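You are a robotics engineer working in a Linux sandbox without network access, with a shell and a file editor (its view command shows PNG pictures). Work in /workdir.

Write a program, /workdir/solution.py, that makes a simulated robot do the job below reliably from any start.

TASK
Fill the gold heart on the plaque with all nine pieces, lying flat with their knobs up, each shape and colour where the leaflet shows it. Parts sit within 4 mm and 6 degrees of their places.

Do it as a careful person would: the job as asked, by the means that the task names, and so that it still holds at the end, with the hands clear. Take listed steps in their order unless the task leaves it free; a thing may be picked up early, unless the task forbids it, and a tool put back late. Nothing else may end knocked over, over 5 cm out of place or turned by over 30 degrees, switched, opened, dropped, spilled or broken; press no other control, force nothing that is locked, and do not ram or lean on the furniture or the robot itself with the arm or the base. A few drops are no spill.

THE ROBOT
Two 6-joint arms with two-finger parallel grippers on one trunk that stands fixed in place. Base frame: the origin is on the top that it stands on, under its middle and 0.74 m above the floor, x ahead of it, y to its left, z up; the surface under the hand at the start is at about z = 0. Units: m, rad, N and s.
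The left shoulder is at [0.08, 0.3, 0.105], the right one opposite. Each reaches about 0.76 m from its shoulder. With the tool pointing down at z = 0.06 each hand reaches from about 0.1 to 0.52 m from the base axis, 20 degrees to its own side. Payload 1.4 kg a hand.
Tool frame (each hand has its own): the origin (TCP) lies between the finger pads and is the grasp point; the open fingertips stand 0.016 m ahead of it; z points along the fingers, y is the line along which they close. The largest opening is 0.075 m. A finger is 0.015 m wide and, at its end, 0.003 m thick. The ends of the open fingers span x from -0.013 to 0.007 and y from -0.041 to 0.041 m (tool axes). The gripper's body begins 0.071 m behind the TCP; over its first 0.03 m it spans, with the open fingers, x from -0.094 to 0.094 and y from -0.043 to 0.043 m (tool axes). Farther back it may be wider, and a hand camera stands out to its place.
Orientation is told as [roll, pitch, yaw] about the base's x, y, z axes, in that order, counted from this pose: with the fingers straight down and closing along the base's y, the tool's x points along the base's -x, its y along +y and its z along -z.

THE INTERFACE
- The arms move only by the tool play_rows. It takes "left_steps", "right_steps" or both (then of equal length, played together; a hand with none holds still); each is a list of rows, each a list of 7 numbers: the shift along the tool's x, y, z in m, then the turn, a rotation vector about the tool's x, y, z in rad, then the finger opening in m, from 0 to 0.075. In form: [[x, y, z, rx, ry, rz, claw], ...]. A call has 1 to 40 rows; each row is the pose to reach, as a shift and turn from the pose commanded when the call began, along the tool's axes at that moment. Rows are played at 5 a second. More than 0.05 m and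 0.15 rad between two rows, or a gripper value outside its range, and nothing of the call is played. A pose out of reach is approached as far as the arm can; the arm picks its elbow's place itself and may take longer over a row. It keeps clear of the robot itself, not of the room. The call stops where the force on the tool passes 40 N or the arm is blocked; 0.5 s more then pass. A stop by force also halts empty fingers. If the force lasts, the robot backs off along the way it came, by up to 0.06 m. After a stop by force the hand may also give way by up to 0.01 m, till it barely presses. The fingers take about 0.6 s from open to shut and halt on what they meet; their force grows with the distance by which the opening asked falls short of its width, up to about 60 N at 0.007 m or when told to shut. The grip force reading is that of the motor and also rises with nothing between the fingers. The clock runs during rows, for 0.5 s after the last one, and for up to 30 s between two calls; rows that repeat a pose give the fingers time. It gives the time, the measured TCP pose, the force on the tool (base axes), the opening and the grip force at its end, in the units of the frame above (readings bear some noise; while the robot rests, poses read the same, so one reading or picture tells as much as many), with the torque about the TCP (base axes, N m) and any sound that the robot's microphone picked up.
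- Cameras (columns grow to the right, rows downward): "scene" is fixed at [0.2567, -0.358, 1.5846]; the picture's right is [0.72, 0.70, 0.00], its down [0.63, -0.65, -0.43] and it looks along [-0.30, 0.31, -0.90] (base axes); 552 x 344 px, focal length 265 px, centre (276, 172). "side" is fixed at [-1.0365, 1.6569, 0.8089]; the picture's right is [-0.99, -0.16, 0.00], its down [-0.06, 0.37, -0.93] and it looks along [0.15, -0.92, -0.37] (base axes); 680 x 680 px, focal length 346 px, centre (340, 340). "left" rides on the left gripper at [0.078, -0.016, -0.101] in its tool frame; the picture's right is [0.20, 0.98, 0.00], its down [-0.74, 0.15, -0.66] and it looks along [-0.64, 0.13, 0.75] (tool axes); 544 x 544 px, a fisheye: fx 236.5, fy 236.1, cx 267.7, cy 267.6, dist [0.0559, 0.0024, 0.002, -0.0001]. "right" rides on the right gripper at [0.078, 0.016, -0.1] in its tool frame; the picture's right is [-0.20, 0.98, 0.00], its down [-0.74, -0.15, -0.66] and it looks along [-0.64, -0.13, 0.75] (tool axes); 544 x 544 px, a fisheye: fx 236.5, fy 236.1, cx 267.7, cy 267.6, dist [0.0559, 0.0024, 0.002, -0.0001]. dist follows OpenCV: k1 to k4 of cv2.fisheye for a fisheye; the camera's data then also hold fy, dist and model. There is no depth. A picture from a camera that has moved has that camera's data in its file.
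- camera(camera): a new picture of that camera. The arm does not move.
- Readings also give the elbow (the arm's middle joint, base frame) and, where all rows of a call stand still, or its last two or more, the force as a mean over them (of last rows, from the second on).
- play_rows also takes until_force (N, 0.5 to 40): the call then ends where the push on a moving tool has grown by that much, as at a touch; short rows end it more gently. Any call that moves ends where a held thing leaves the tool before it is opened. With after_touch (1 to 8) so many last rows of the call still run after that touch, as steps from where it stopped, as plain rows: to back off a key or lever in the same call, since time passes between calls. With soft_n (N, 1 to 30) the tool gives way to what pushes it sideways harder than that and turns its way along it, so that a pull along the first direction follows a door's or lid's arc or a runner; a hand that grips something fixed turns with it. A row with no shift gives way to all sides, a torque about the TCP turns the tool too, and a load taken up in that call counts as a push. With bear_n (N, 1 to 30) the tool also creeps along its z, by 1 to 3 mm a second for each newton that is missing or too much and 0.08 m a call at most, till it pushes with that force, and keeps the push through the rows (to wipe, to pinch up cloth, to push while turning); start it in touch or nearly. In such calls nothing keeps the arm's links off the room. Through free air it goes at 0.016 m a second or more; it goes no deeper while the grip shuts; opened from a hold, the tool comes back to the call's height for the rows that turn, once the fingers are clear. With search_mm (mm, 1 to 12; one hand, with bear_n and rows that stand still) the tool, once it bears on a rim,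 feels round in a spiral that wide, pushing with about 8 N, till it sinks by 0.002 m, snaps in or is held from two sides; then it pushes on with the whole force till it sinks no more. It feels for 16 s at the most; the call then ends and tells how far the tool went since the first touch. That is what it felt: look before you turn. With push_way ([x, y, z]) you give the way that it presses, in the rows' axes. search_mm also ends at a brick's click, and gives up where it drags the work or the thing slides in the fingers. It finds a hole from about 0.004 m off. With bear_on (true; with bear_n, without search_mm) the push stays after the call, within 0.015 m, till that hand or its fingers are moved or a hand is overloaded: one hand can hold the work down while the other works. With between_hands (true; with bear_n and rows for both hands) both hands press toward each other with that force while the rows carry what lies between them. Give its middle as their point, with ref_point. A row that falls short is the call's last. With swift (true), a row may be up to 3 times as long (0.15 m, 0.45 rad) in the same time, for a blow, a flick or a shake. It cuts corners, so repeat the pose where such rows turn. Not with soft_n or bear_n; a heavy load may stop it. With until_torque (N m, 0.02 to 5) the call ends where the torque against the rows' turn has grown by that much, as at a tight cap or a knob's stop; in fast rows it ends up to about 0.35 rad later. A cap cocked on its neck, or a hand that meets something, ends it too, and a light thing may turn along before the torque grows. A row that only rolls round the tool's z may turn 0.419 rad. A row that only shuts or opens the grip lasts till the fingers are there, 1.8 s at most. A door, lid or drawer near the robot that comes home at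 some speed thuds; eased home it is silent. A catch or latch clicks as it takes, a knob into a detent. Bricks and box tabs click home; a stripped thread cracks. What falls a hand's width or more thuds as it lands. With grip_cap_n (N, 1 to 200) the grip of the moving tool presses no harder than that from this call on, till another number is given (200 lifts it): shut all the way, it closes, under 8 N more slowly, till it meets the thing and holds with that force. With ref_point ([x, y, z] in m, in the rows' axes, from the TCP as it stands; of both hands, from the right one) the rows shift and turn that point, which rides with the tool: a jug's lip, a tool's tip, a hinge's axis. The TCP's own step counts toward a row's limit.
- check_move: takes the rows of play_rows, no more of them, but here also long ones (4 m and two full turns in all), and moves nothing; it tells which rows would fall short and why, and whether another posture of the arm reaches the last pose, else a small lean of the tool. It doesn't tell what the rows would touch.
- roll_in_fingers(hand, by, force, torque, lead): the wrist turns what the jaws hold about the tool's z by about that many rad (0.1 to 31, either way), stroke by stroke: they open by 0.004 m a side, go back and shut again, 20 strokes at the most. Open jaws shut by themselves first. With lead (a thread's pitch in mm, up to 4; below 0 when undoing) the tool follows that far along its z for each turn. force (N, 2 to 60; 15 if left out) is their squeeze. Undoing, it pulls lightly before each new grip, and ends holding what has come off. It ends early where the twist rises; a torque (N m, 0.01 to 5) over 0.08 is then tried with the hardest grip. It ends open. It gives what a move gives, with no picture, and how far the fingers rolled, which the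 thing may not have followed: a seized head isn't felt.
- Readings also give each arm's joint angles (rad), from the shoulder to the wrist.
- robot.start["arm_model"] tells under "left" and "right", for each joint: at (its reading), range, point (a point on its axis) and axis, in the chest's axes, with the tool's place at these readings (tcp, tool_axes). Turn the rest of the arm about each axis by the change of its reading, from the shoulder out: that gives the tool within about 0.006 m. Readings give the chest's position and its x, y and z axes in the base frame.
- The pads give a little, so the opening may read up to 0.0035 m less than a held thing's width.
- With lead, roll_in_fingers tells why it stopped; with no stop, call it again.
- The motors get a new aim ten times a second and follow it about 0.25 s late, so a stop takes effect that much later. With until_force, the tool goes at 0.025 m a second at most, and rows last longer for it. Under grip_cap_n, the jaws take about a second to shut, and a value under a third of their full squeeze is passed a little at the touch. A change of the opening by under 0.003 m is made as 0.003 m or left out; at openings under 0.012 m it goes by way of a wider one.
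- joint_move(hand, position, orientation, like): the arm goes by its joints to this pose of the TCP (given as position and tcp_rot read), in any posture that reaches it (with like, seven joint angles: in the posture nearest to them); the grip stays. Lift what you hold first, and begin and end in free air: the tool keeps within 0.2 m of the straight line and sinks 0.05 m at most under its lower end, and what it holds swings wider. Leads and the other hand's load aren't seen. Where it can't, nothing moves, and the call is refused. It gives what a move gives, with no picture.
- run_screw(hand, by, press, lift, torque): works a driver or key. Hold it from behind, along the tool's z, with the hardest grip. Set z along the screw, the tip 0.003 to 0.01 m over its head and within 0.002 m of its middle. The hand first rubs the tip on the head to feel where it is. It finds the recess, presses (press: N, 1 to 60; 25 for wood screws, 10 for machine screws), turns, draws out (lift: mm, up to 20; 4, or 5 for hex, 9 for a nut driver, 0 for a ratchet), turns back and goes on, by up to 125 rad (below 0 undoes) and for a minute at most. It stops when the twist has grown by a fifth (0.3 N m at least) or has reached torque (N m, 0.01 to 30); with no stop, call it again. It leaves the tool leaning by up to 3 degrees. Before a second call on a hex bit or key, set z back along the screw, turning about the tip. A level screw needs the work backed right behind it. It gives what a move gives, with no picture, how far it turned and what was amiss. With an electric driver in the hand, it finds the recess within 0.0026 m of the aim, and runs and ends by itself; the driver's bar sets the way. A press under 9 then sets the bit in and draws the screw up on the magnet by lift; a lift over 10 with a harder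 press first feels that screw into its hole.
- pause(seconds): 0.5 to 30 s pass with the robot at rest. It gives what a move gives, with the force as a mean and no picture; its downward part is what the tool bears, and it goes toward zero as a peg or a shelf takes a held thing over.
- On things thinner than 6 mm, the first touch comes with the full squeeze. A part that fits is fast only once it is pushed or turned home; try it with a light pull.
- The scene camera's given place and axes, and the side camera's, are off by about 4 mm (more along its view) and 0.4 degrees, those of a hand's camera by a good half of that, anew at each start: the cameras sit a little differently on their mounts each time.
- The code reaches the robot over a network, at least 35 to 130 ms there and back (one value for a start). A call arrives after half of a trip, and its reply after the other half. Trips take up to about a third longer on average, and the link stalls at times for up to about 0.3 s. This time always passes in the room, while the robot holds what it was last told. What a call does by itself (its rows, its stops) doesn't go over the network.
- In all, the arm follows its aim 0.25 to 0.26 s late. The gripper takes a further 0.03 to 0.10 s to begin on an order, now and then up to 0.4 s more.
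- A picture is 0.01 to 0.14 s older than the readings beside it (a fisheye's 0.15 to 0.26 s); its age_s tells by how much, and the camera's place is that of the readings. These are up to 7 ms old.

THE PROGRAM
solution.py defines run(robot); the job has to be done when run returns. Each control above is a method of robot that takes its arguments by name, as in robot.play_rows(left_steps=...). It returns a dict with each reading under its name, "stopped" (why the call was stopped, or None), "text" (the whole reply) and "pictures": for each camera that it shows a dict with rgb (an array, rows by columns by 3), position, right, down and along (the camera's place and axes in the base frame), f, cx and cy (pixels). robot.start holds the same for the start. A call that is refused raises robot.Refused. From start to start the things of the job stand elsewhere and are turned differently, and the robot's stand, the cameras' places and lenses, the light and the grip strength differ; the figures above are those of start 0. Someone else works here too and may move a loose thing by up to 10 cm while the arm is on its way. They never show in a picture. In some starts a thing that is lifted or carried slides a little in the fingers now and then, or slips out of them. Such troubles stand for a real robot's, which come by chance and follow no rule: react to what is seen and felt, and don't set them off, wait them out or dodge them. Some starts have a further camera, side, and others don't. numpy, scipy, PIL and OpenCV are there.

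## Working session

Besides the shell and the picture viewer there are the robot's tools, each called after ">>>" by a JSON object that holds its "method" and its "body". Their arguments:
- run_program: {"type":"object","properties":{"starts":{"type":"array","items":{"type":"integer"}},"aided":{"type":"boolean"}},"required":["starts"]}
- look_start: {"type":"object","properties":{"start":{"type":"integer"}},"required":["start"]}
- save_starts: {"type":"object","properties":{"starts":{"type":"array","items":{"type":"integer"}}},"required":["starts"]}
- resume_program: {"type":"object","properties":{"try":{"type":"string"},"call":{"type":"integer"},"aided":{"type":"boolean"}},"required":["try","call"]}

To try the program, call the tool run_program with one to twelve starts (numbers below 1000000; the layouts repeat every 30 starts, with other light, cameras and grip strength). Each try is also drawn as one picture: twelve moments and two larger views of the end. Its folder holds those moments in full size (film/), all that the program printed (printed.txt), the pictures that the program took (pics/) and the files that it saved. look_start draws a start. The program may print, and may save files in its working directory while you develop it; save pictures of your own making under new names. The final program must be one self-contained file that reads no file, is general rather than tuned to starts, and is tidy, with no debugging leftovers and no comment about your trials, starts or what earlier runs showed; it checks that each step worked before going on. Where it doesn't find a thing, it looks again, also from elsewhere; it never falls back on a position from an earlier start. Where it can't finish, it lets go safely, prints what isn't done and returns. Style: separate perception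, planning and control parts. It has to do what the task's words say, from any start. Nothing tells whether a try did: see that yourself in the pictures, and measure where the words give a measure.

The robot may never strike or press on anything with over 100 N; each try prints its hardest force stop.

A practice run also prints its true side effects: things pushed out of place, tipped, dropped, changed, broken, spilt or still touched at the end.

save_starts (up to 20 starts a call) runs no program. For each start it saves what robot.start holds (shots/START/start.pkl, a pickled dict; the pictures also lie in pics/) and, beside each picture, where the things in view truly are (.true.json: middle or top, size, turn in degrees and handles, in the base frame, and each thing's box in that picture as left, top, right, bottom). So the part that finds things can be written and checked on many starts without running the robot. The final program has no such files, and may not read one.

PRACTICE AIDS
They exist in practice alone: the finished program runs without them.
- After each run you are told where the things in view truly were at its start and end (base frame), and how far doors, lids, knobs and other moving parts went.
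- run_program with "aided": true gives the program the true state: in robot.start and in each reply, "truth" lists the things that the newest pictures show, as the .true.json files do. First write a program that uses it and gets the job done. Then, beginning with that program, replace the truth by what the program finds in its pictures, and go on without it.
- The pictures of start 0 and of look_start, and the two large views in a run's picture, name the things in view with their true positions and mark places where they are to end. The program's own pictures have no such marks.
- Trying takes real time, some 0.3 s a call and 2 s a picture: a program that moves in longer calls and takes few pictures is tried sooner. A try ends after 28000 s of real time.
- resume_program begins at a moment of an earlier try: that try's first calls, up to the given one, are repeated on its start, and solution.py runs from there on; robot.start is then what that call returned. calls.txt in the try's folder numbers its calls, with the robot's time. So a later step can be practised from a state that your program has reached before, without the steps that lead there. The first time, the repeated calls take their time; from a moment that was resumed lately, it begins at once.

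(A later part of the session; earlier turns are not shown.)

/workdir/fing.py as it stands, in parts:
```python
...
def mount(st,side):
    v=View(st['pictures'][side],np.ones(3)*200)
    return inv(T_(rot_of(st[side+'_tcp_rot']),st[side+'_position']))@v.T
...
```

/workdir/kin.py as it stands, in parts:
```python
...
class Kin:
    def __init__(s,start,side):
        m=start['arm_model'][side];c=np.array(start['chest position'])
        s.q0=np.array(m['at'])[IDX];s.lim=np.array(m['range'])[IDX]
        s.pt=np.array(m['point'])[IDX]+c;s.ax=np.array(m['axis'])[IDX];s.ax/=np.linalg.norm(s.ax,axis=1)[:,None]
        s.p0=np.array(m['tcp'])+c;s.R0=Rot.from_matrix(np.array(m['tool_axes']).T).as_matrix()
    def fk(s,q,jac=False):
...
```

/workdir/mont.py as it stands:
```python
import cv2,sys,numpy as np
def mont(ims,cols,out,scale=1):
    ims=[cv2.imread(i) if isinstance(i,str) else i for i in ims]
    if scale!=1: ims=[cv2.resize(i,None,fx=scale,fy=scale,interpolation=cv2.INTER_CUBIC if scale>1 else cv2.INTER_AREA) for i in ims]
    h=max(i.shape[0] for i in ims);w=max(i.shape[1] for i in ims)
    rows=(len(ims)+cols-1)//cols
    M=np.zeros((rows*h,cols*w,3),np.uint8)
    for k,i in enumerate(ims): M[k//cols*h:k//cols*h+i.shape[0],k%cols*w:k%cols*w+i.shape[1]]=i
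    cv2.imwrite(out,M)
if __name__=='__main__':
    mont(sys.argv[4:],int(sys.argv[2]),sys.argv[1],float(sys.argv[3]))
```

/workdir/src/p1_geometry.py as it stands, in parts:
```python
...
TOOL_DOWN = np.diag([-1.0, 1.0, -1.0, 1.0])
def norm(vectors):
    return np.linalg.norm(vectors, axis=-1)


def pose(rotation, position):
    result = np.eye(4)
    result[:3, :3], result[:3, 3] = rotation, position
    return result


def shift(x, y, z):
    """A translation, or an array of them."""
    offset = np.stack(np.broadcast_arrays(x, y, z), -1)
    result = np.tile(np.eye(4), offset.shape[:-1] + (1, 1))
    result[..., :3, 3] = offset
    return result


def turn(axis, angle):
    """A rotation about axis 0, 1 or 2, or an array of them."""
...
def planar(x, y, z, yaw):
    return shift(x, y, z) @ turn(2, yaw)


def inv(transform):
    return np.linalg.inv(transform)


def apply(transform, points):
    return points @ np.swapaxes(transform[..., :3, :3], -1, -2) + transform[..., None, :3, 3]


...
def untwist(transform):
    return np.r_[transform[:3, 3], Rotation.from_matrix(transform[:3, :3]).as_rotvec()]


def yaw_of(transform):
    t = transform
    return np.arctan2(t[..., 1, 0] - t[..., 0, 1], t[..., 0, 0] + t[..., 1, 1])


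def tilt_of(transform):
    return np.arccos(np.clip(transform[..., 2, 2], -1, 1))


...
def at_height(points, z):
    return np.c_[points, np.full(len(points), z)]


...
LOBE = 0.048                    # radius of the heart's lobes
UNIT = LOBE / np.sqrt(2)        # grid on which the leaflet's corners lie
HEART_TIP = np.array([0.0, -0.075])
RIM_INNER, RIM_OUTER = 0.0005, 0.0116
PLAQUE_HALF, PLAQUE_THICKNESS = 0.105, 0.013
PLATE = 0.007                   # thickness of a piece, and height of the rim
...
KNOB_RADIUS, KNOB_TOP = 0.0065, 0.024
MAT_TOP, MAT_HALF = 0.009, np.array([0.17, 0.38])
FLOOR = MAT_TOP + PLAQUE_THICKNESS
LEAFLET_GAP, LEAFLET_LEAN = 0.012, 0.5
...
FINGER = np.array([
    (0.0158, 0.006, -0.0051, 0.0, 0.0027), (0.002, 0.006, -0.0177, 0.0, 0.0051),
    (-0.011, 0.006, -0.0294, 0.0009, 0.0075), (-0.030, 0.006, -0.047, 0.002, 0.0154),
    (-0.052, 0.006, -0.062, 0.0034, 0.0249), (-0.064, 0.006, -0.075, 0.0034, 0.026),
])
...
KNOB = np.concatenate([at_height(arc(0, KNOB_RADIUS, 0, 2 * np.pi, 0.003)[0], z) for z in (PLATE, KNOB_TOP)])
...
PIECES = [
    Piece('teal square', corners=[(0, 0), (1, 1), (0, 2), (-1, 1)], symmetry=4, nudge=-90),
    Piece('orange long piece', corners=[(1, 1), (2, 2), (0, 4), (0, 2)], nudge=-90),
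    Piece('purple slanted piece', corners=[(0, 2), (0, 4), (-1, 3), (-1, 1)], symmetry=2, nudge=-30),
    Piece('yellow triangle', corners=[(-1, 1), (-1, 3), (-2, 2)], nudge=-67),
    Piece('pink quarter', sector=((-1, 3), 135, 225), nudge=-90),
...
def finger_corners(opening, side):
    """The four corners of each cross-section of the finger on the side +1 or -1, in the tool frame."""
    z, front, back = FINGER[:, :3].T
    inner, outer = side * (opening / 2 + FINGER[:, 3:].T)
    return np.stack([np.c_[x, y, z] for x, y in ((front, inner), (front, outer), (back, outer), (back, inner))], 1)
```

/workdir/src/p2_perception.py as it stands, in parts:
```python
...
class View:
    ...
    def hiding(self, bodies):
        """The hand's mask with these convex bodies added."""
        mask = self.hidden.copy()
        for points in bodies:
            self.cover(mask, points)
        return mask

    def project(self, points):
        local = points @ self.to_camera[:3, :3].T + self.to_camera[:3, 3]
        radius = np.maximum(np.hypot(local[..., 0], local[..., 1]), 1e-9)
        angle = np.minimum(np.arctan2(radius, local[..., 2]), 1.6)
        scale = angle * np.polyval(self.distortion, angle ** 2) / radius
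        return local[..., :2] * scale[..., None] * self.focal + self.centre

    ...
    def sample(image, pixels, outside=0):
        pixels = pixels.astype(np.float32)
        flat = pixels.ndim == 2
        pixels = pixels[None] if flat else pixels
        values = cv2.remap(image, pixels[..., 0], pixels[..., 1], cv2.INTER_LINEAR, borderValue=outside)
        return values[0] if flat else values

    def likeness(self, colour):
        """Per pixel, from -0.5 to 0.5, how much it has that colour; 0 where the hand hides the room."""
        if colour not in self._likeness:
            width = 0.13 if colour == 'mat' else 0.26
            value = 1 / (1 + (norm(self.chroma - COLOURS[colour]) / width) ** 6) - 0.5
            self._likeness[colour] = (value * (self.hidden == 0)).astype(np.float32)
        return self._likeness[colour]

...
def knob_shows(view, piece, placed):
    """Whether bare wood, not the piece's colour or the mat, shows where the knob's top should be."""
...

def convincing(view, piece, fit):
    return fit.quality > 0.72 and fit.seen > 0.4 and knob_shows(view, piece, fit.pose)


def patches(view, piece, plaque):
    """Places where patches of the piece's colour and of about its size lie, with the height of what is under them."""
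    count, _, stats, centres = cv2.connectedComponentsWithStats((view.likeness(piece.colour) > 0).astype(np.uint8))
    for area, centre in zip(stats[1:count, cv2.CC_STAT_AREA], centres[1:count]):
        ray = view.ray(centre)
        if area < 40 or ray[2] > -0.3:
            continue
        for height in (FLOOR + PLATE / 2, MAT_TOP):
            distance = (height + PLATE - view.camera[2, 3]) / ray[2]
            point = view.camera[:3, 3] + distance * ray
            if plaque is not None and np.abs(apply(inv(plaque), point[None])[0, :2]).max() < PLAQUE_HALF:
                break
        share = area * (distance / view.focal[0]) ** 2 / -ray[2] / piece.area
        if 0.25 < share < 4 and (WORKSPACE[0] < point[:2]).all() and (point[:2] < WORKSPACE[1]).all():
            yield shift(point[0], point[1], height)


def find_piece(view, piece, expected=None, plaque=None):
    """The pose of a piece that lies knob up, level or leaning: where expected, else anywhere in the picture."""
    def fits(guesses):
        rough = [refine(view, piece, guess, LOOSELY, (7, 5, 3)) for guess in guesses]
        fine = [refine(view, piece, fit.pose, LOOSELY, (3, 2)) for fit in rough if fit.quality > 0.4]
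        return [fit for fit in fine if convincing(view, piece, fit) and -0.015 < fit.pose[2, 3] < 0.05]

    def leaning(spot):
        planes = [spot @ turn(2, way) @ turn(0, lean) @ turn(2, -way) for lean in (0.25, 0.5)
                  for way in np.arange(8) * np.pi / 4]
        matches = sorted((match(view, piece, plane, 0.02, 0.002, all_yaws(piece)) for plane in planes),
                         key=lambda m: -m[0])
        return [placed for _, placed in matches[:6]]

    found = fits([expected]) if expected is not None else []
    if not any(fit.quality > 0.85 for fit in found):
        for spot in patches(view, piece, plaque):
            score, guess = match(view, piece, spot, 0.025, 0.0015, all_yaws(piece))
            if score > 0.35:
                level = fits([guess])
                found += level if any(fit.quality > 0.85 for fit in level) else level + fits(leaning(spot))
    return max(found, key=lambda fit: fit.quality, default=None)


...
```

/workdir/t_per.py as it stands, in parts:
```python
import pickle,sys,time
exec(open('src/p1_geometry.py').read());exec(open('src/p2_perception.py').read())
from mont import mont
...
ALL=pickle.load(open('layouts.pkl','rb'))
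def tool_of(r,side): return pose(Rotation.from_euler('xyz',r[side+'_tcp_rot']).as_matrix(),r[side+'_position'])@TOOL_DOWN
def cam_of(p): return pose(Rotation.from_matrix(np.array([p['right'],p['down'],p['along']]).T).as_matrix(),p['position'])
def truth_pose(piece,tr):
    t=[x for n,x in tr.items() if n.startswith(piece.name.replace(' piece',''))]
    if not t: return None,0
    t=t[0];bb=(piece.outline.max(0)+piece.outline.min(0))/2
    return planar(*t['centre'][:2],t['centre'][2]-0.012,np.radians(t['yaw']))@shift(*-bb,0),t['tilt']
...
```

```bash
cd /workdir && python3 - <<'E'
s=open('src/p2_perception.py').read()
a=s.index('def convincing');b=s.index('def patches')
s=s[:a]+'''def patch_agreement(view, piece, placed):
    """From -1 to 1, how well the piece's colour fills its outline in the picture and ends there."""
    mask = view.hiding([apply(placed, KNOB)])
    inside = view.project(apply(placed, at_height(np.r_[piece.inside, 0.6 * piece.inside], PLATE)))
    rings = [view.project(apply(placed, at_height(piece.outside, z))) for z in (0, PLATE)]
    coloured = [view.sample(view.likeness(piece.colour), pixels) > 0 for pixels in [inside] + rings]
    free_in, free_low, free_high = (view.sample(mask, pixels, 1) == 0 for pixels in [inside] + rings)
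    if not free_in.any() or not (free_low & free_high).any():
        return -1.0
    return coloured[0][free_in].mean() - (coloured[1] & coloured[2])[free_low & free_high].mean()


'''+s[b:]
s=s.replace('''        return [fit for fit in fine if convincing(view, piece, fit) and -0.015 < fit.pose[2, 3] < 0.05]
''','''        fine = [fit._replace(quality=fit.quality * patch_agreement(view, piece, fit.pose)) for fit in fine]
        return [fit for fit in fine if fit.quality > 0.66 and fit.seen > 0.5 and -0.012 < fit.pose[2, 3] < 0.05
                and knob_shows(view, piece, fit.pose)]
''')
s=s.replace("ray[2] > -0.3","ray[2] > -0.45").replace("return max(found, key=lambda fit: fit.quality, default=None)","return max(found, key=lambda fit: fit.quality - 0.1 * tilt_of(fit.pose), default=None)")
open('src/p2_perception.py','w').write(s)
E
cat > src/p3_planning.py <<'E'
# ======================================================================================
# Planning
# ======================================================================================

Transfer = namedtuple('Transfer', 'side grasp spot cost')
AZIMUTH, SHOULDER, ELBOW, PITCH, SWING, ROLL = range(6)
JOINT_MARGIN = np.array([0.1, 0.1, 0.1, 0.07, 0.1, 0.1])
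LEAST_ELBOW = 0.3
PAD = np.array([-0.001, 0.0, 0.008])    # the point between the pads that goes on the knob's axis
TIP_GAP = 0.003                         # between the fingertips and the plate
PICK_OPENING, RELEASE_OPENING = 0.028, 0.020
CARRY_HEIGHT = 0.062                    # of a piece's underside
GRASP_YAWS, GRASP_LEANS = np.radians(np.arange(0, 360, 15)), np.radians([-32, -24, -16, -8, 0, 10, 20])


class Kinematics:
    """One arm. Its joints count from a pose with all links upright and the tool along them."""

    def __init__(self, start, side):
        model, real = start['arm_model'][side], [0, 1, 3, 4, 5, 6]
        points, axes = np.array(model['point'])[real] + start['chest position'], np.array(model['axis'])[real]
        tool = pose(np.array(model['tool_axes']).T, np.add(model['tcp'], start['chest position']))
        wrist = points[4] + axes[4] * ((points[3] - points[4]) @ axes[4])
        self.base = points[0, :2]
        self.shoulder = norm(points[1, :2] - self.base), points[1, 2]
        self.links = norm(np.diff([*points[1:4], wrist], axis=0))
        self.hand = shift(*-apply(inv(tool), wrist[None])[0])
        joints = self.joints(tool)
        spins = self.jacobian(joints, tool)[3:].T @ tool[:3, :3].T
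        ends = np.array(model['range'])[real] - np.array(model['at'])[real, None]
        self.low, self.high = np.sort(joints[:, None] + np.sign((spins * axes).sum(1))[:, None] * ends).T

    def tool(self, joints):
        q = np.moveaxis(joints, -1, 0)
        result = shift(*self.base, 0) @ turn(2, q[AZIMUTH]) @ shift(self.shoulder[0], 0, self.shoulder[1])
        for angle, link in zip(q[SHOULDER:SWING], self.links):
            result = result @ turn(1, angle) @ shift(0, 0, link)
        return result @ turn(0, q[SWING]) @ turn(2, q[ROLL]) @ self.hand

    def joints(self, tool):
        """The joints for a tool pose or an array of them; beyond the reach, the elbow comes out straight."""
        wrist = tool @ inv(self.hand)
        offset = wrist[..., :2, 3] - self.base
        azimuth = np.arctan2(offset[..., 1], offset[..., 0])
        r = turn(2, -azimuth) @ wrist
        pitch = np.arctan2(r[..., 0, 2], r[..., 2, 2]) % (2 * np.pi)
        upper, fore, last = self.links
        out = norm(offset) - self.shoulder[0] - last * np.sin(pitch)
        up = wrist[..., 2, 3] - self.shoulder[1] - last * np.cos(pitch)
        elbow = np.arccos(np.clip((out ** 2 + up ** 2 - upper ** 2 - fore ** 2) / (2 * upper * fore), -1, 1))
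        shoulder = np.arctan2(out, up) - np.arctan2(fore * np.sin(elbow), upper + fore * np.cos(elbow))
        return np.stack([azimuth, shoulder, elbow, pitch - shoulder - elbow,
                         -np.arcsin(np.clip(r[..., 1, 2], -1, 1)), np.arctan2(r[..., 1, 0], r[..., 1, 1])], -1)

    def jacobian(self, joints, frame):
        """How a frame that rides with the tool moves, in its own axes, for each joint."""
        grip = inv(self.tool(joints)) @ frame
        return np.array([untwist(inv(frame) @ t @ grip) for t in self.tool(joints + 1e-5 * np.eye(6))]).T / 1e-5

    def allows(self, joints, share=1.0):
        inside = (joints > self.low + share * JOINT_MARGIN) & (joints < self.high - share * JOINT_MARGIN)
        return inside.all(-1) & (joints[..., ELBOW] > share * LEAST_ELBOW)

    def sweep(self, start, end, t):
        """Tool poses between two sets of joints: the wrist swings round the base, and what is level stays so."""
        ends = np.array([start, end])
        tools = self.tool(ends)
        radius = norm((tools @ inv(self.hand))[:, :2, 3] - self.base)
        headings = ends[:, AZIMUTH] - ends[:, ROLL]
        first, last = turn(2, -headings) @ tools
        lean = Rotation.from_matrix(first[:3, :3].T @ last[:3, :3]).as_rotvec()
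        azimuth, radius, heading, height = (a + t * (b - a) for a, b in
                                            (ends[:, AZIMUTH], radius, headings, tools[:, 2, 3]))
        result = turn(2, heading)
        result[:, :3, :3] = result[:, :3, :3] @ first[:3, :3] @ Rotation.from_rotvec(t[:, None] * lean).as_matrix()
        result[:, :2, 3] = self.base + radius[:, None] * np.c_[np.cos(azimuth), np.sin(azimuth)]
        result = result @ self.hand
        result[:, 2, 3] = height
        return result


def hand_points(opening):
    """Points on the fingers' lower parts and on the hand's body, in the tool frame."""
    corners = np.concatenate([finger_corners(opening, side)[:4] for side in (-1, 1)])
    backs = (corners[:, 1] + corners[:, 2]) / 2
    slants = np.concatenate([np.linspace(c[0, 2], c[2, 2], 7) for c in (corners[:4], corners[4:])])
    body = [(x, y, z) for x, z in ((-0.094, -0.071), (0.094, -0.085), (-0.094, -0.13), (0.1, -0.13))
            for y in (-0.045, 0, 0.045)]
    return np.r_[corners.reshape(-1, 3), backs, slants, body]


class Scene:
    """What is known of the things on the table."""

    def __init__(self):
        self.mat = None         # its middle
        self.plaque = None
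        self.loose = {}         # piece: pose in the base frame
        self.seated = {}        # piece: pose in the plaque's frame

    def others(self, piece):
        """The poses of the other pieces in the base frame."""
        poses = {**self.loose, **{other: self.plaque @ placed for other, placed in self.seated.items()}}
        return {other: placed for other, placed in poses.items() if other is not piece}

    def leaflet_gap(self, points):
        """The leaflet leans back from just behind the mat."""
        if self.mat is None:
            return np.ones(points.shape[:-1])
        ahead = self.mat[0] + MAT_HALF[0] + LEAFLET_GAP - points[..., 0]
        gap = ahead * np.cos(LEAFLET_LEAN) + points[..., 2] * np.sin(LEAFLET_LEAN)
        return np.maximum(gap, np.abs(points[..., 1] - self.mat[1]) - 0.3)

    def plaque_gap(self, points):
        local = apply(inv(self.plaque), points)
        return np.maximum(np.abs(local[..., :2]).max(-1) - PLAQUE_HALF, local[..., 2] - PLATE)

    def clearance(self, points, piece):
        """For each set of points, how near it comes to the plaque and to the knobs of the other pieces."""
        gap = self.plaque_gap(points).min(-1) + 0.004
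        for placed in self.others(piece).values():
            if norm(points[..., 0, :2] - placed[:2, 3]).min() < 0.16:
                local = apply(inv(placed), points)
                knob = np.maximum(np.hypot(local[..., 0], local[..., 1]) - KNOB_RADIUS, local[..., 2] - KNOB_TOP)
                gap = np.minimum(gap, knob.min(-1))
        return gap

    def free_spots(self, piece):
        """Places on the mat where the piece can lie, turned any way."""
        axes = [np.linspace(-half + 0.035, half - 0.035, int(half / 0.014)) for half in MAT_HALF]
        spots = at_height(self.mat + np.stack(np.meshgrid(*axes), -1).reshape(-1, 2), MAT_TOP)
        gap = np.minimum(self.plaque_gap(spots), self.leaflet_gap(spots))
        for other, placed in self.others(piece).items():
            gap = np.minimum(gap, other.distance(apply(inv(placed), spots)))
        return spots[gap > piece.radius + 0.012]


def grasp_pose(yaw, lean):
    """The tool's pose in a piece's frame, holding the knob."""
    tips = FINGER[0, 1:3] - PAD[0]
    depth = (FINGER[0, 0] - PAD[2]) * np.cos(lean) + np.maximum(*(-x * np.sin(lean) for x in tips))
    return turn(2, yaw) @ shift(0, 0, PLATE + TIP_GAP + depth) @ turn(1, lean) @ TOOL_DOWN @ shift(*-PAD)


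def raised(tool, height):
    return shift(0, 0, height) @ tool


def pose_costs(arm, scene, piece, placed, grasps, fine=False):
    """How awkward it is for an arm to hold a piece there with each grasp; infinite where it can't."""
    tools = placed @ grasps
    joints = arm.joints_for(tools)
    lifted = arm.joints_for(raised(tools, np.maximum(CARRY_HEIGHT - placed[..., 2, 3], 0.02)))
    usable = arm.kinematics.allows(joints) & arm.kinematics.allows(lifted)
    costs = np.full(usable.shape, np.inf)
    if usable.any():
        points = apply(tools[usable], hand_points(RELEASE_OPENING if fine else PICK_OPENING))
        room = np.minimum(scene.clearance(points, piece), scene.leaflet_gap(points).min(-1) - 0.006)
        for post, radius in ((arm.kinematics.base, 0.06), (np.zeros(2), 0.07)):
            room = np.minimum(room, 0.3 * (norm(points[..., :2] - post).min(-1) - radius))
        stretch = np.maximum(1.0 - joints[usable][:, ELBOW], 0) / 0.5
        lean = tilt_of(tools[usable] @ TOOL_DOWN) / 0.4
        cost = (3 if fine else 1) * (stretch ** 2 + lean ** 2) + (np.maximum(0.007 - room, 0) / 0.003) ** 2
        costs[usable] = np.where(room > 0, cost + 0.2 * joints[usable][:, ROLL] ** 2, np.inf)
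    return costs


def slot_poses(scene, piece):
    return [scene.plaque @ piece.slot @ turn(2, 2 * np.pi * k / piece.symmetry) for k in range(piece.symmetry)]


def plan_transfer(arms, scene, piece, shunned=()):
    """The next move of a loose piece: into the heart (spot None), or to a spot from where that is easier."""
    start = scene.loose[piece]
    grasps = grasp_pose(GRASP_YAWS[:, None], GRASP_LEANS)
    picks = {side: pose_costs(arm, scene, piece, start, grasps) for side, arm in arms.items()}
    for side, tool in shunned:
        moves = inv(tool) @ start @ grasps
        picks[side] += 5 * ((norm(moves[..., :3, 3]) < 0.03) & (np.trace(moves, axis1=-2, axis2=-1) > 3.85))
    places = {side: np.min([pose_costs(arm, scene, piece, slot, grasps, True) for slot in slot_poses(scene, piece)], 0)
              for side, arm in arms.items()}

    def best(side, costs, spot):
        index = np.unravel_index(costs.argmin(), costs.shape)
        return Transfer(side, grasps[index], spot, costs[index])

    plans = [best(side, picks[side] + places[side], None) for side in arms]
    detour = 4.0
    if min(plan.cost for plan in plans) > detour + min(costs.min() for costs in places.values()):
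        count = len(GRASP_YAWS)
        turned = (np.arange(count)[:, None] + np.arange(count)) % count
        spots = scene.free_spots(piece)
        rests = {side: pose_costs(arm, scene, piece, shift(*spots.T)[:, None, None], grasps)[:, turned]
                 for side, arm in arms.items()}
        onward = np.min([(rests[side] + places[side]).min((2, 3)) for side in arms], 0)
        distance = norm(spots[:, :2] - scene.plaque[:2, 3])[:, None]
        onward = np.minimum(onward, 40 + 40 * distance) + 3 * distance + detour
        for side in arms if len(spots) else ():
            totals = (rests[side] + picks[side]).min((2, 3)) + onward
            spot, yaw = np.unravel_index(totals.argmin(), totals.shape)
            plans.append(best(side, rests[side][spot, yaw] + picks[side] + onward[spot, yaw],
                              planar(*spots[spot], GRASP_YAWS[yaw])))
    plan = min(plans, key=lambda plan: plan.cost)
    return plan if np.isfinite(plan.cost) else None


def play_in_heart(piece, poses, neighbours):
    """The least gap between the piece, at each of these poses on the plaque, and the rim or a neighbour."""
    points = apply(poses, at_height(piece.outline, 0))
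    folded = np.stack([np.abs(points[..., 0]), points[..., 1]], -1) - HEART_TIP - (UNIT, 3 * UNIT)
    in_lobe = folded.sum(-1) > 0
    gap = LOBE + RIM_INNER - np.where(in_lobe, norm(folded), (folded[..., 0] - folded[..., 1]) / np.sqrt(2))
    cusp = np.array([[0, HEART_TIP[1] + 4 * UNIT + RIM_INNER * np.sqrt(2), 0]])
    back = inv(poses)
    gap = np.minimum(gap.min(-1), piece.distance(apply(back, cusp))[..., 0])
    for other, placed in neighbours.items():
        theirs = apply(placed, at_height(other.outline, 0))
        near = piece.distance(apply(inv(piece.slot), theirs)) < 0.008
        facing = other.distance(apply(inv(placed) @ piece.slot, at_height(piece.outline, 0))) < 0.008
        if near.any() and facing.any():
            gap = np.minimum(gap, piece.distance(apply(back, theirs[near])).min(-1))
            gap = np.minimum(gap, other.distance(apply(inv(placed), points[..., facing, :])).min(-1))
    return gap


def plan_entry(piece, neighbours):
    """Where on the plaque the piece goes down with most play, that play, and where it lies once backed home."""
    offsets = np.arange(-15, 16) * 0.0002
    x, y, yaw = np.stack(np.meshgrid(offsets, offsets, (-0.012, 0, 0.012)), -1).reshape(-1, 3).T
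    poses = piece.slot @ planar(x, y, 0, yaw)
    play = play_in_heart(piece, poses, neighbours)
    entry = (np.minimum(play, 0.0016) - 0.05 * np.hypot(x, y) - 0.004 * np.abs(yaw)).argmax()
    if piece.nudge is None:
        return poses[entry], play[entry], poses[entry]
    backed = np.where((play >= min(0, play[entry])) & (yaw == yaw[entry]), np.c_[x, y] @ piece.nudge, -1)
    return poses[entry], play[entry], poses[backed.argmax()]


def in_place(piece, placed):
    """Whether a piece, posed in the plaque's frame, lies flat in its place."""
    error = inv(piece.slot) @ placed
    period = 2 * np.pi / piece.symmetry
    return (norm(error[:2, 3]) < 0.0037 and abs((yaw_of(error) + period / 2) % period - period / 2) < 0.09
            and abs(error[2, 3]) < 0.0022 and tilt_of(error) < 0.06)


def viewpoint(arm, target, distance, slant, heading=0.0):
    """A tool pose whose camera sees the target, clear of the fingers, from that far and that slant from above."""
    outward = np.subtract(target[:2], arm.kinematics.base)
    camera = turn(2, np.arctan2(outward[1], outward[0]) + heading) @ turn(1, 0.35 - slant) @ TOOL_DOWN
    sight = camera[:3, :3] @ np.array([-np.sin(0.35), 0, np.cos(0.35)])
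    return shift(*(target - distance * sight)) @ camera @ shift(*-arm.mount[:3, 3])


E
cat > t_plan.py <<'E'
from t_per import *
exec(open('src/p3_planning.py').read())
class A:
    def __init__(s,st,side): s.kinematics=Kinematics(st,side);s.mount=inv(tool_of(st,side))@cam_of(st['pictures'][side])
    def joints_for(s,T): return s.kinematics.joints(T)
if __name__=='__main__':
  np.set_printoptions(precision=3)
  st=pickle.load(open('shots/0/start.pkl','rb'));arms={s:A(st,s) for s in('left','right')}
  for s,a in arms.items():
    k=a.kinematics;T=tool_of(st,s);q=k.joints(T);print(q,st[s+'_joint angles'],k.low,k.high,k.links,k.hand[:3,3],np.abs(k.tool(q)-T).max())
  nb={}
  for p in PIECES:
    t0=time.time();e,pl,h=plan_entry(p,nb);print(p.name,untwist(inv(p.slot)@e)*1e3,round(pl*1e3,2),untwist(inv(p.slot)@h)*1e3,round(time.time()-t0,2),p.radius);nb[p]=h
  for k in range(30):
    sc=Scene();t=ALL[k]['heart plaque'];sc.plaque=planar(*t['centre'][:2],FLOOR,np.radians(t['yaw']));sc.mat=np.array(ALL[k]['heart mosaic project board']['centre'][:2])
    for p in PIECES:
        T,tl=truth_pose(p,ALL[k])
        if T is not None: sc.loose[p]=T
    out=[];t0=time.time()
    for p in PIECES:
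        s=''
        for n in range(4):
            if p not in sc.loose: break
            pl=plan_transfer(arms,sc,p)
            if pl is None: s+='NONE';break
            tau=np.degrees(np.arcsin(pl.grasp[2,0]))
            s+=f'{pl.side[0]}{tau:.0f}'
            if pl.spot is None:
                q=min((pose_costs(arms[pl.side],sc,p,S,pl.grasp[None],True)[0],arms[pl.side].joints_for(S@pl.grasp)[2]) for S in slot_poses(sc,p));s+=f'({pl.cost:.0f} e{q[1]:.1f})';break
            sc.loose[p]=pl.spot;s+='>'
        sc.loose.pop(p,None);sc.seated[p]=p.slot;out.append(s)
    print(k,' '.join(out),f'{time.time()-t0:.1f}s')
E
time python3 t_plan.py
```

```text
[-0.009  0.439  1.094  1.622  0.011 -0.014] [0.009, 0.44, 0.0, 1.333, 1.384, 1.56, 0.014] [-3.019 -1.536 -0.205 -1.296 -1.536 -2.059] [2.583 2.059 2.814 1.776 1.536 2.06 ] [0.264 0.252 0.074] [ 0.044 -0.     0.166] 3.3306690738754696e-16
[ 0.008  0.454  1.042  1.669 -0.01   0.013] [0.009, 0.452, 0.0, 1.285, 1.428, 1.56, 0.014] [-2.583 -1.536 -0.205 -1.296 -1.536 -2.059] [3.019 2.06  2.814 1.776 1.536 2.06 ] [0.264 0.252 0.074] [ 0.044 -0.     0.166] 1.1102230246251565e-16
teal square [0.  1.2 0.  0.  0.  0. ] 1.65 [ 0. -1.  0.  0.  0.  0.] 0.03 0.03351686142824235
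orange long piece [-0.6  0.8  0.   0.   0.  12. ] 1.34 [-0.6 -1.   0.   0.   0.  12. ] 0.29 0.061641894276008274
purple slanted piece [-1.6  1.6  0.   0.   0.  12. ] 1.44 [-0.2 -1.2  0.   0.   0.  12. ] 0.34 0.05288369510392482
yellow triangle [-1.4  2.8  0.   0.   0.   0. ] 1.59 [ 0.2 -1.2  0.   0.   0.   0. ] 0.18 0.03499516620968764
pink quarter [0.4 0.  0.  0.  0.  0. ] 1.0 [ 0.4 -1.4  0.   0.   0.   0. ] 0.14 0.03390795352740641
red quarter [-0.2 -0.2  0.   0.   0.   0. ] 0.72 [-0.2 -0.2  0.   0.   0.   0. ] 0.27 0.033907953527406415
blue quarter [-0.8  0.4  0.   0.   0.  12. ] 1.32 [-0.8 -1.4  0.   0.   0.  12. ] 0.15 0.03390795352740641
pink wedge [ 0.  -0.8  0.   0.   0.   0. ] 1.06 [-1.6 -1.   0.   0.   0.   0. ] 0.21 0.03039547317404426
green wedge [-0.6 -0.2  0.   0.   0.  12. ] 1.14 [-0.6 -0.2  0.   0.   0.  12. ] 0.23 0.03039547317404425
0 l0(1 e0.9) r-8>l0(0 e1.0) l0(0 e1.0) l0(0 e1.0) l0(0 e0.9) r-16(3 e0.8) l0(0 e1.3) r-24(5 e0.7) l0(1 e1.6) 0.9s
1 l0(0 e1.5) r0(1 e0.9) l0(0 e1.3) l10(2 e1.6) l0(0 e1.4) l20(5 e1.3) l-16(2 e1.3) r10(3 e0.8) l-16(2 e1.2) 0.5s
2 l0(0 e1.3) r0>l10(2 e1.1) l0(0 e1.0) l0(1 e1.5) l0(0 e1.1) l-8(1 e1.1) l-8(1 e0.9) r-24>l0(1 e1.0) l-8(1 e0.8) 0.7s
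3 l0(0 e1.6) r0(1 e1.0) l0(0 e1.5) l0(0 e1.7) l0(1 e1.7) l-8(1 e1.5) l0(0 e1.2) r-16(2 e0.9) l0(0 e1.2) 0.1s
4 l0(0 e1.4) r0(0 e1.0) l0(0 e1.4) r-8(1 e0.8) l0(0 e1.4) r-16(2 e0.9) l0(0 e0.9) l-16(2 e1.4) l0(1 e0.9) 0.1s
5 l0(0 e1.5) r0(0 e1.0) l0(0 e1.4) l0(0 e1.6) l0(0 e1.5) r10(2 e0.9) l0(1 e1.2) r-16(2 e1.1) l0(2 e1.0) 0.1s
6 l0(0 e1.0) r0(0 e1.1) l0(0 e0.9) r0(0 e0.9) l0(1 e1.3) r-16(2 e0.9) l-16(3 e0.8) r-32(8 e1.6) l-16(3 e0.8) 0.7s
7 l0(0 e1.5) r0(0 e1.0) l0(0 e1.3) r0(1 e1.0) l0(0 e1.5) l10(2 e1.1) l0(0 e0.9) r0(0 e1.0) l0(2 e0.9) 0.1s
8 l0(0 e1.5) r0(1 e0.9) l0(0 e1.3) l-8(1 e1.6) l0(0 e1.4) l-24(5 e1.4) l0(0 e1.0) r0>l0(0 e0.9) l-16(2 e1.2) 1.1s
9 l0(0 e1.0) r0(0 e1.0) l0(0 e1.0) r0(1 e1.0) l0(0 e1.0) r20(5 e1.2) l-24(5 e0.9) r0(0 e0.9) l-16(3 e0.8) 0.9s
10 l0(0 e1.6) r0(1 e0.9) l0(0 e1.6) l0(0 e1.8) l0(0 e1.7) l0(1 e1.5) l0(0 e1.2) l0(1 e1.4) l0(0 e1.1) 0.1s
11 l0(0 e1.5) r0(0 e1.0) l0(0 e1.3) r0(1 e1.0) l0(0 e1.4) r10(2 e0.9) r10(2 e1.5) l0(1 e1.0) l0(0 e0.9) 0.1s
12 l0(0 e1.3) r0(0 e0.9) l0(0 e1.1) r10(2 e0.9) l0(0 e1.2) r-24(5 e0.9) l0(1 e0.9) r-16(3 e0.8) r-24(5 e1.2) 1.2s
13 l0(0 e1.0) r0(1 e1.4) l-8(1 e0.8) r0(0 e1.0) l0(0 e1.0) r0(0 e0.9) l0>r0(0 e1.2) r-24(4 e1.5) l20>r-8(1 e1.3) 2.0s
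14 l0(0 e1.0) r-8(1 e1.2) l0(0 e1.0) r0(1 e1.0) l0(0 e1.0) r10(2 e0.9) l-16(3 e0.8) r10(2 e1.2) l-16(4 e0.6) 0.1s
15 l0(0 e1.4) r0(1 e0.9) l0(0 e1.3) l-16(3 e1.7) l0(1 e1.5) r-24>l0(0 e1.1) l0(0 e0.9) r-16(4 e0.7) l0(0 e0.9) 0.6s
16 l0(0 e1.4) r0(1 e1.2) l0(0 e1.3) r-8(1 e0.9) l0(1 e1.5) r0(1 e0.9) l0(0 e0.8) r-16(2 e1.2) l0(0 e0.9) 0.1s
17 l0(1 e0.9) r0(1 e1.0) l-24(5 e0.9) r20(5 e0.7) r-24(6 e0.8) r10(2 e1.0) l-8(2 e0.8) r-8(1 e1.0) l-16(3 e0.7) 0.1s
18 l0(0 e1.2) r0(0 e1.3) l0(0 e1.1) r0(0 e1.0) l0(0 e1.3) r-8(1 e0.9) l0(1 e0.9) r0(0 e1.1) l-8(2 e0.8) 0.1s
19 l0(0 e1.3) r0(0 e0.9) l0(0 e1.2) r10(2 e0.9) l0(1 e1.4) l20(5 e1.3) l0(1 e0.9) r-24(5 e1.1) l-24(5 e1.2) 2.4s
20 l0(0 e1.5) r0(1 e0.9) l0(0 e1.3) l-8(1 e1.6) l0(1 e1.5) l10(2 e1.4) l10(2 e1.1) r-16(4 e0.6) l-8(2 e1.1) 0.1s
21 l0(0 e1.3) r0(0 e1.0) l0(0 e1.1) r10(2 e0.9) l0(0 e1.3) r-24>l0(1 e1.0) l-8(1 e0.9) r0(1 e0.8) l-8(2 e0.8) 0.7s
22 l0(0 e1.0) r0(0 e1.5) l0(0 e1.0) r0(1 e1.3) l0(0 e1.2) r0(1 e1.2) l10(2 e0.9) r0(1 e1.4) l0>r0(1 e1.5) 1.1s
23 l0(0 e1.0) r0(0 e1.0) l0(0 e1.0) r0(1 e1.0) l0(0 e1.0) r10(2 e1.0) r-24(5 e1.4) l20(4 e0.9) l-16(4 e0.7) 0.8s
24 l0(0 e1.5) r0(1 e0.9) l0(0 e1.3) r0>l0(0 e1.5) l0(0 e1.4) l20(4 e1.3) l0(1 e1.0) l-16(2 e1.3) l0(2 e0.8) 1.1s
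25 l0(0 e1.5) r0(1 e0.9) l0(0 e1.3)  l0(1 e1.5) l-24(5 e1.6) l0(1 e0.9) l20(4 e1.1) l0(1 e0.8) 0.6s
26 l0(0 e1.2) r0>l0(0 e1.2) l0(0 e1.5) l0(0 e1.5) l0(0 e1.7) l-8(1 e1.7) l0(0 e1.1) l20(5 e1.8) l0(2 e1.4) 1.4s
27 l0(0 e1.5) r0(1 e0.9) l0(0 e1.3) l-16(2 e1.7) l0(0 e1.4) r0>l0(0 e1.1) l0(0 e0.9) r10>l0(0 e1.0) l-24>l0(1 e0.9) 2.0s
28 l0(0 e1.5) r0(0 e1.1) l0(0 e1.3) l-8(1 e1.7) l0(0 e1.5) r-16(2 e0.9) l0(0 e1.0) l-16(2 e1.3) l0(0 e0.9) 0.1s
29 l0(0 e1.5) r0(0 e1.0) l0(0 e1.4) l0(1 e1.6)  l-8(1 e1.4) l0(1 e1.1) r-16(2 e1.2) l0(0 e0.9) 0.1s
real	0m22.355s
user	0m20.931s
sys	0m1.530s
```

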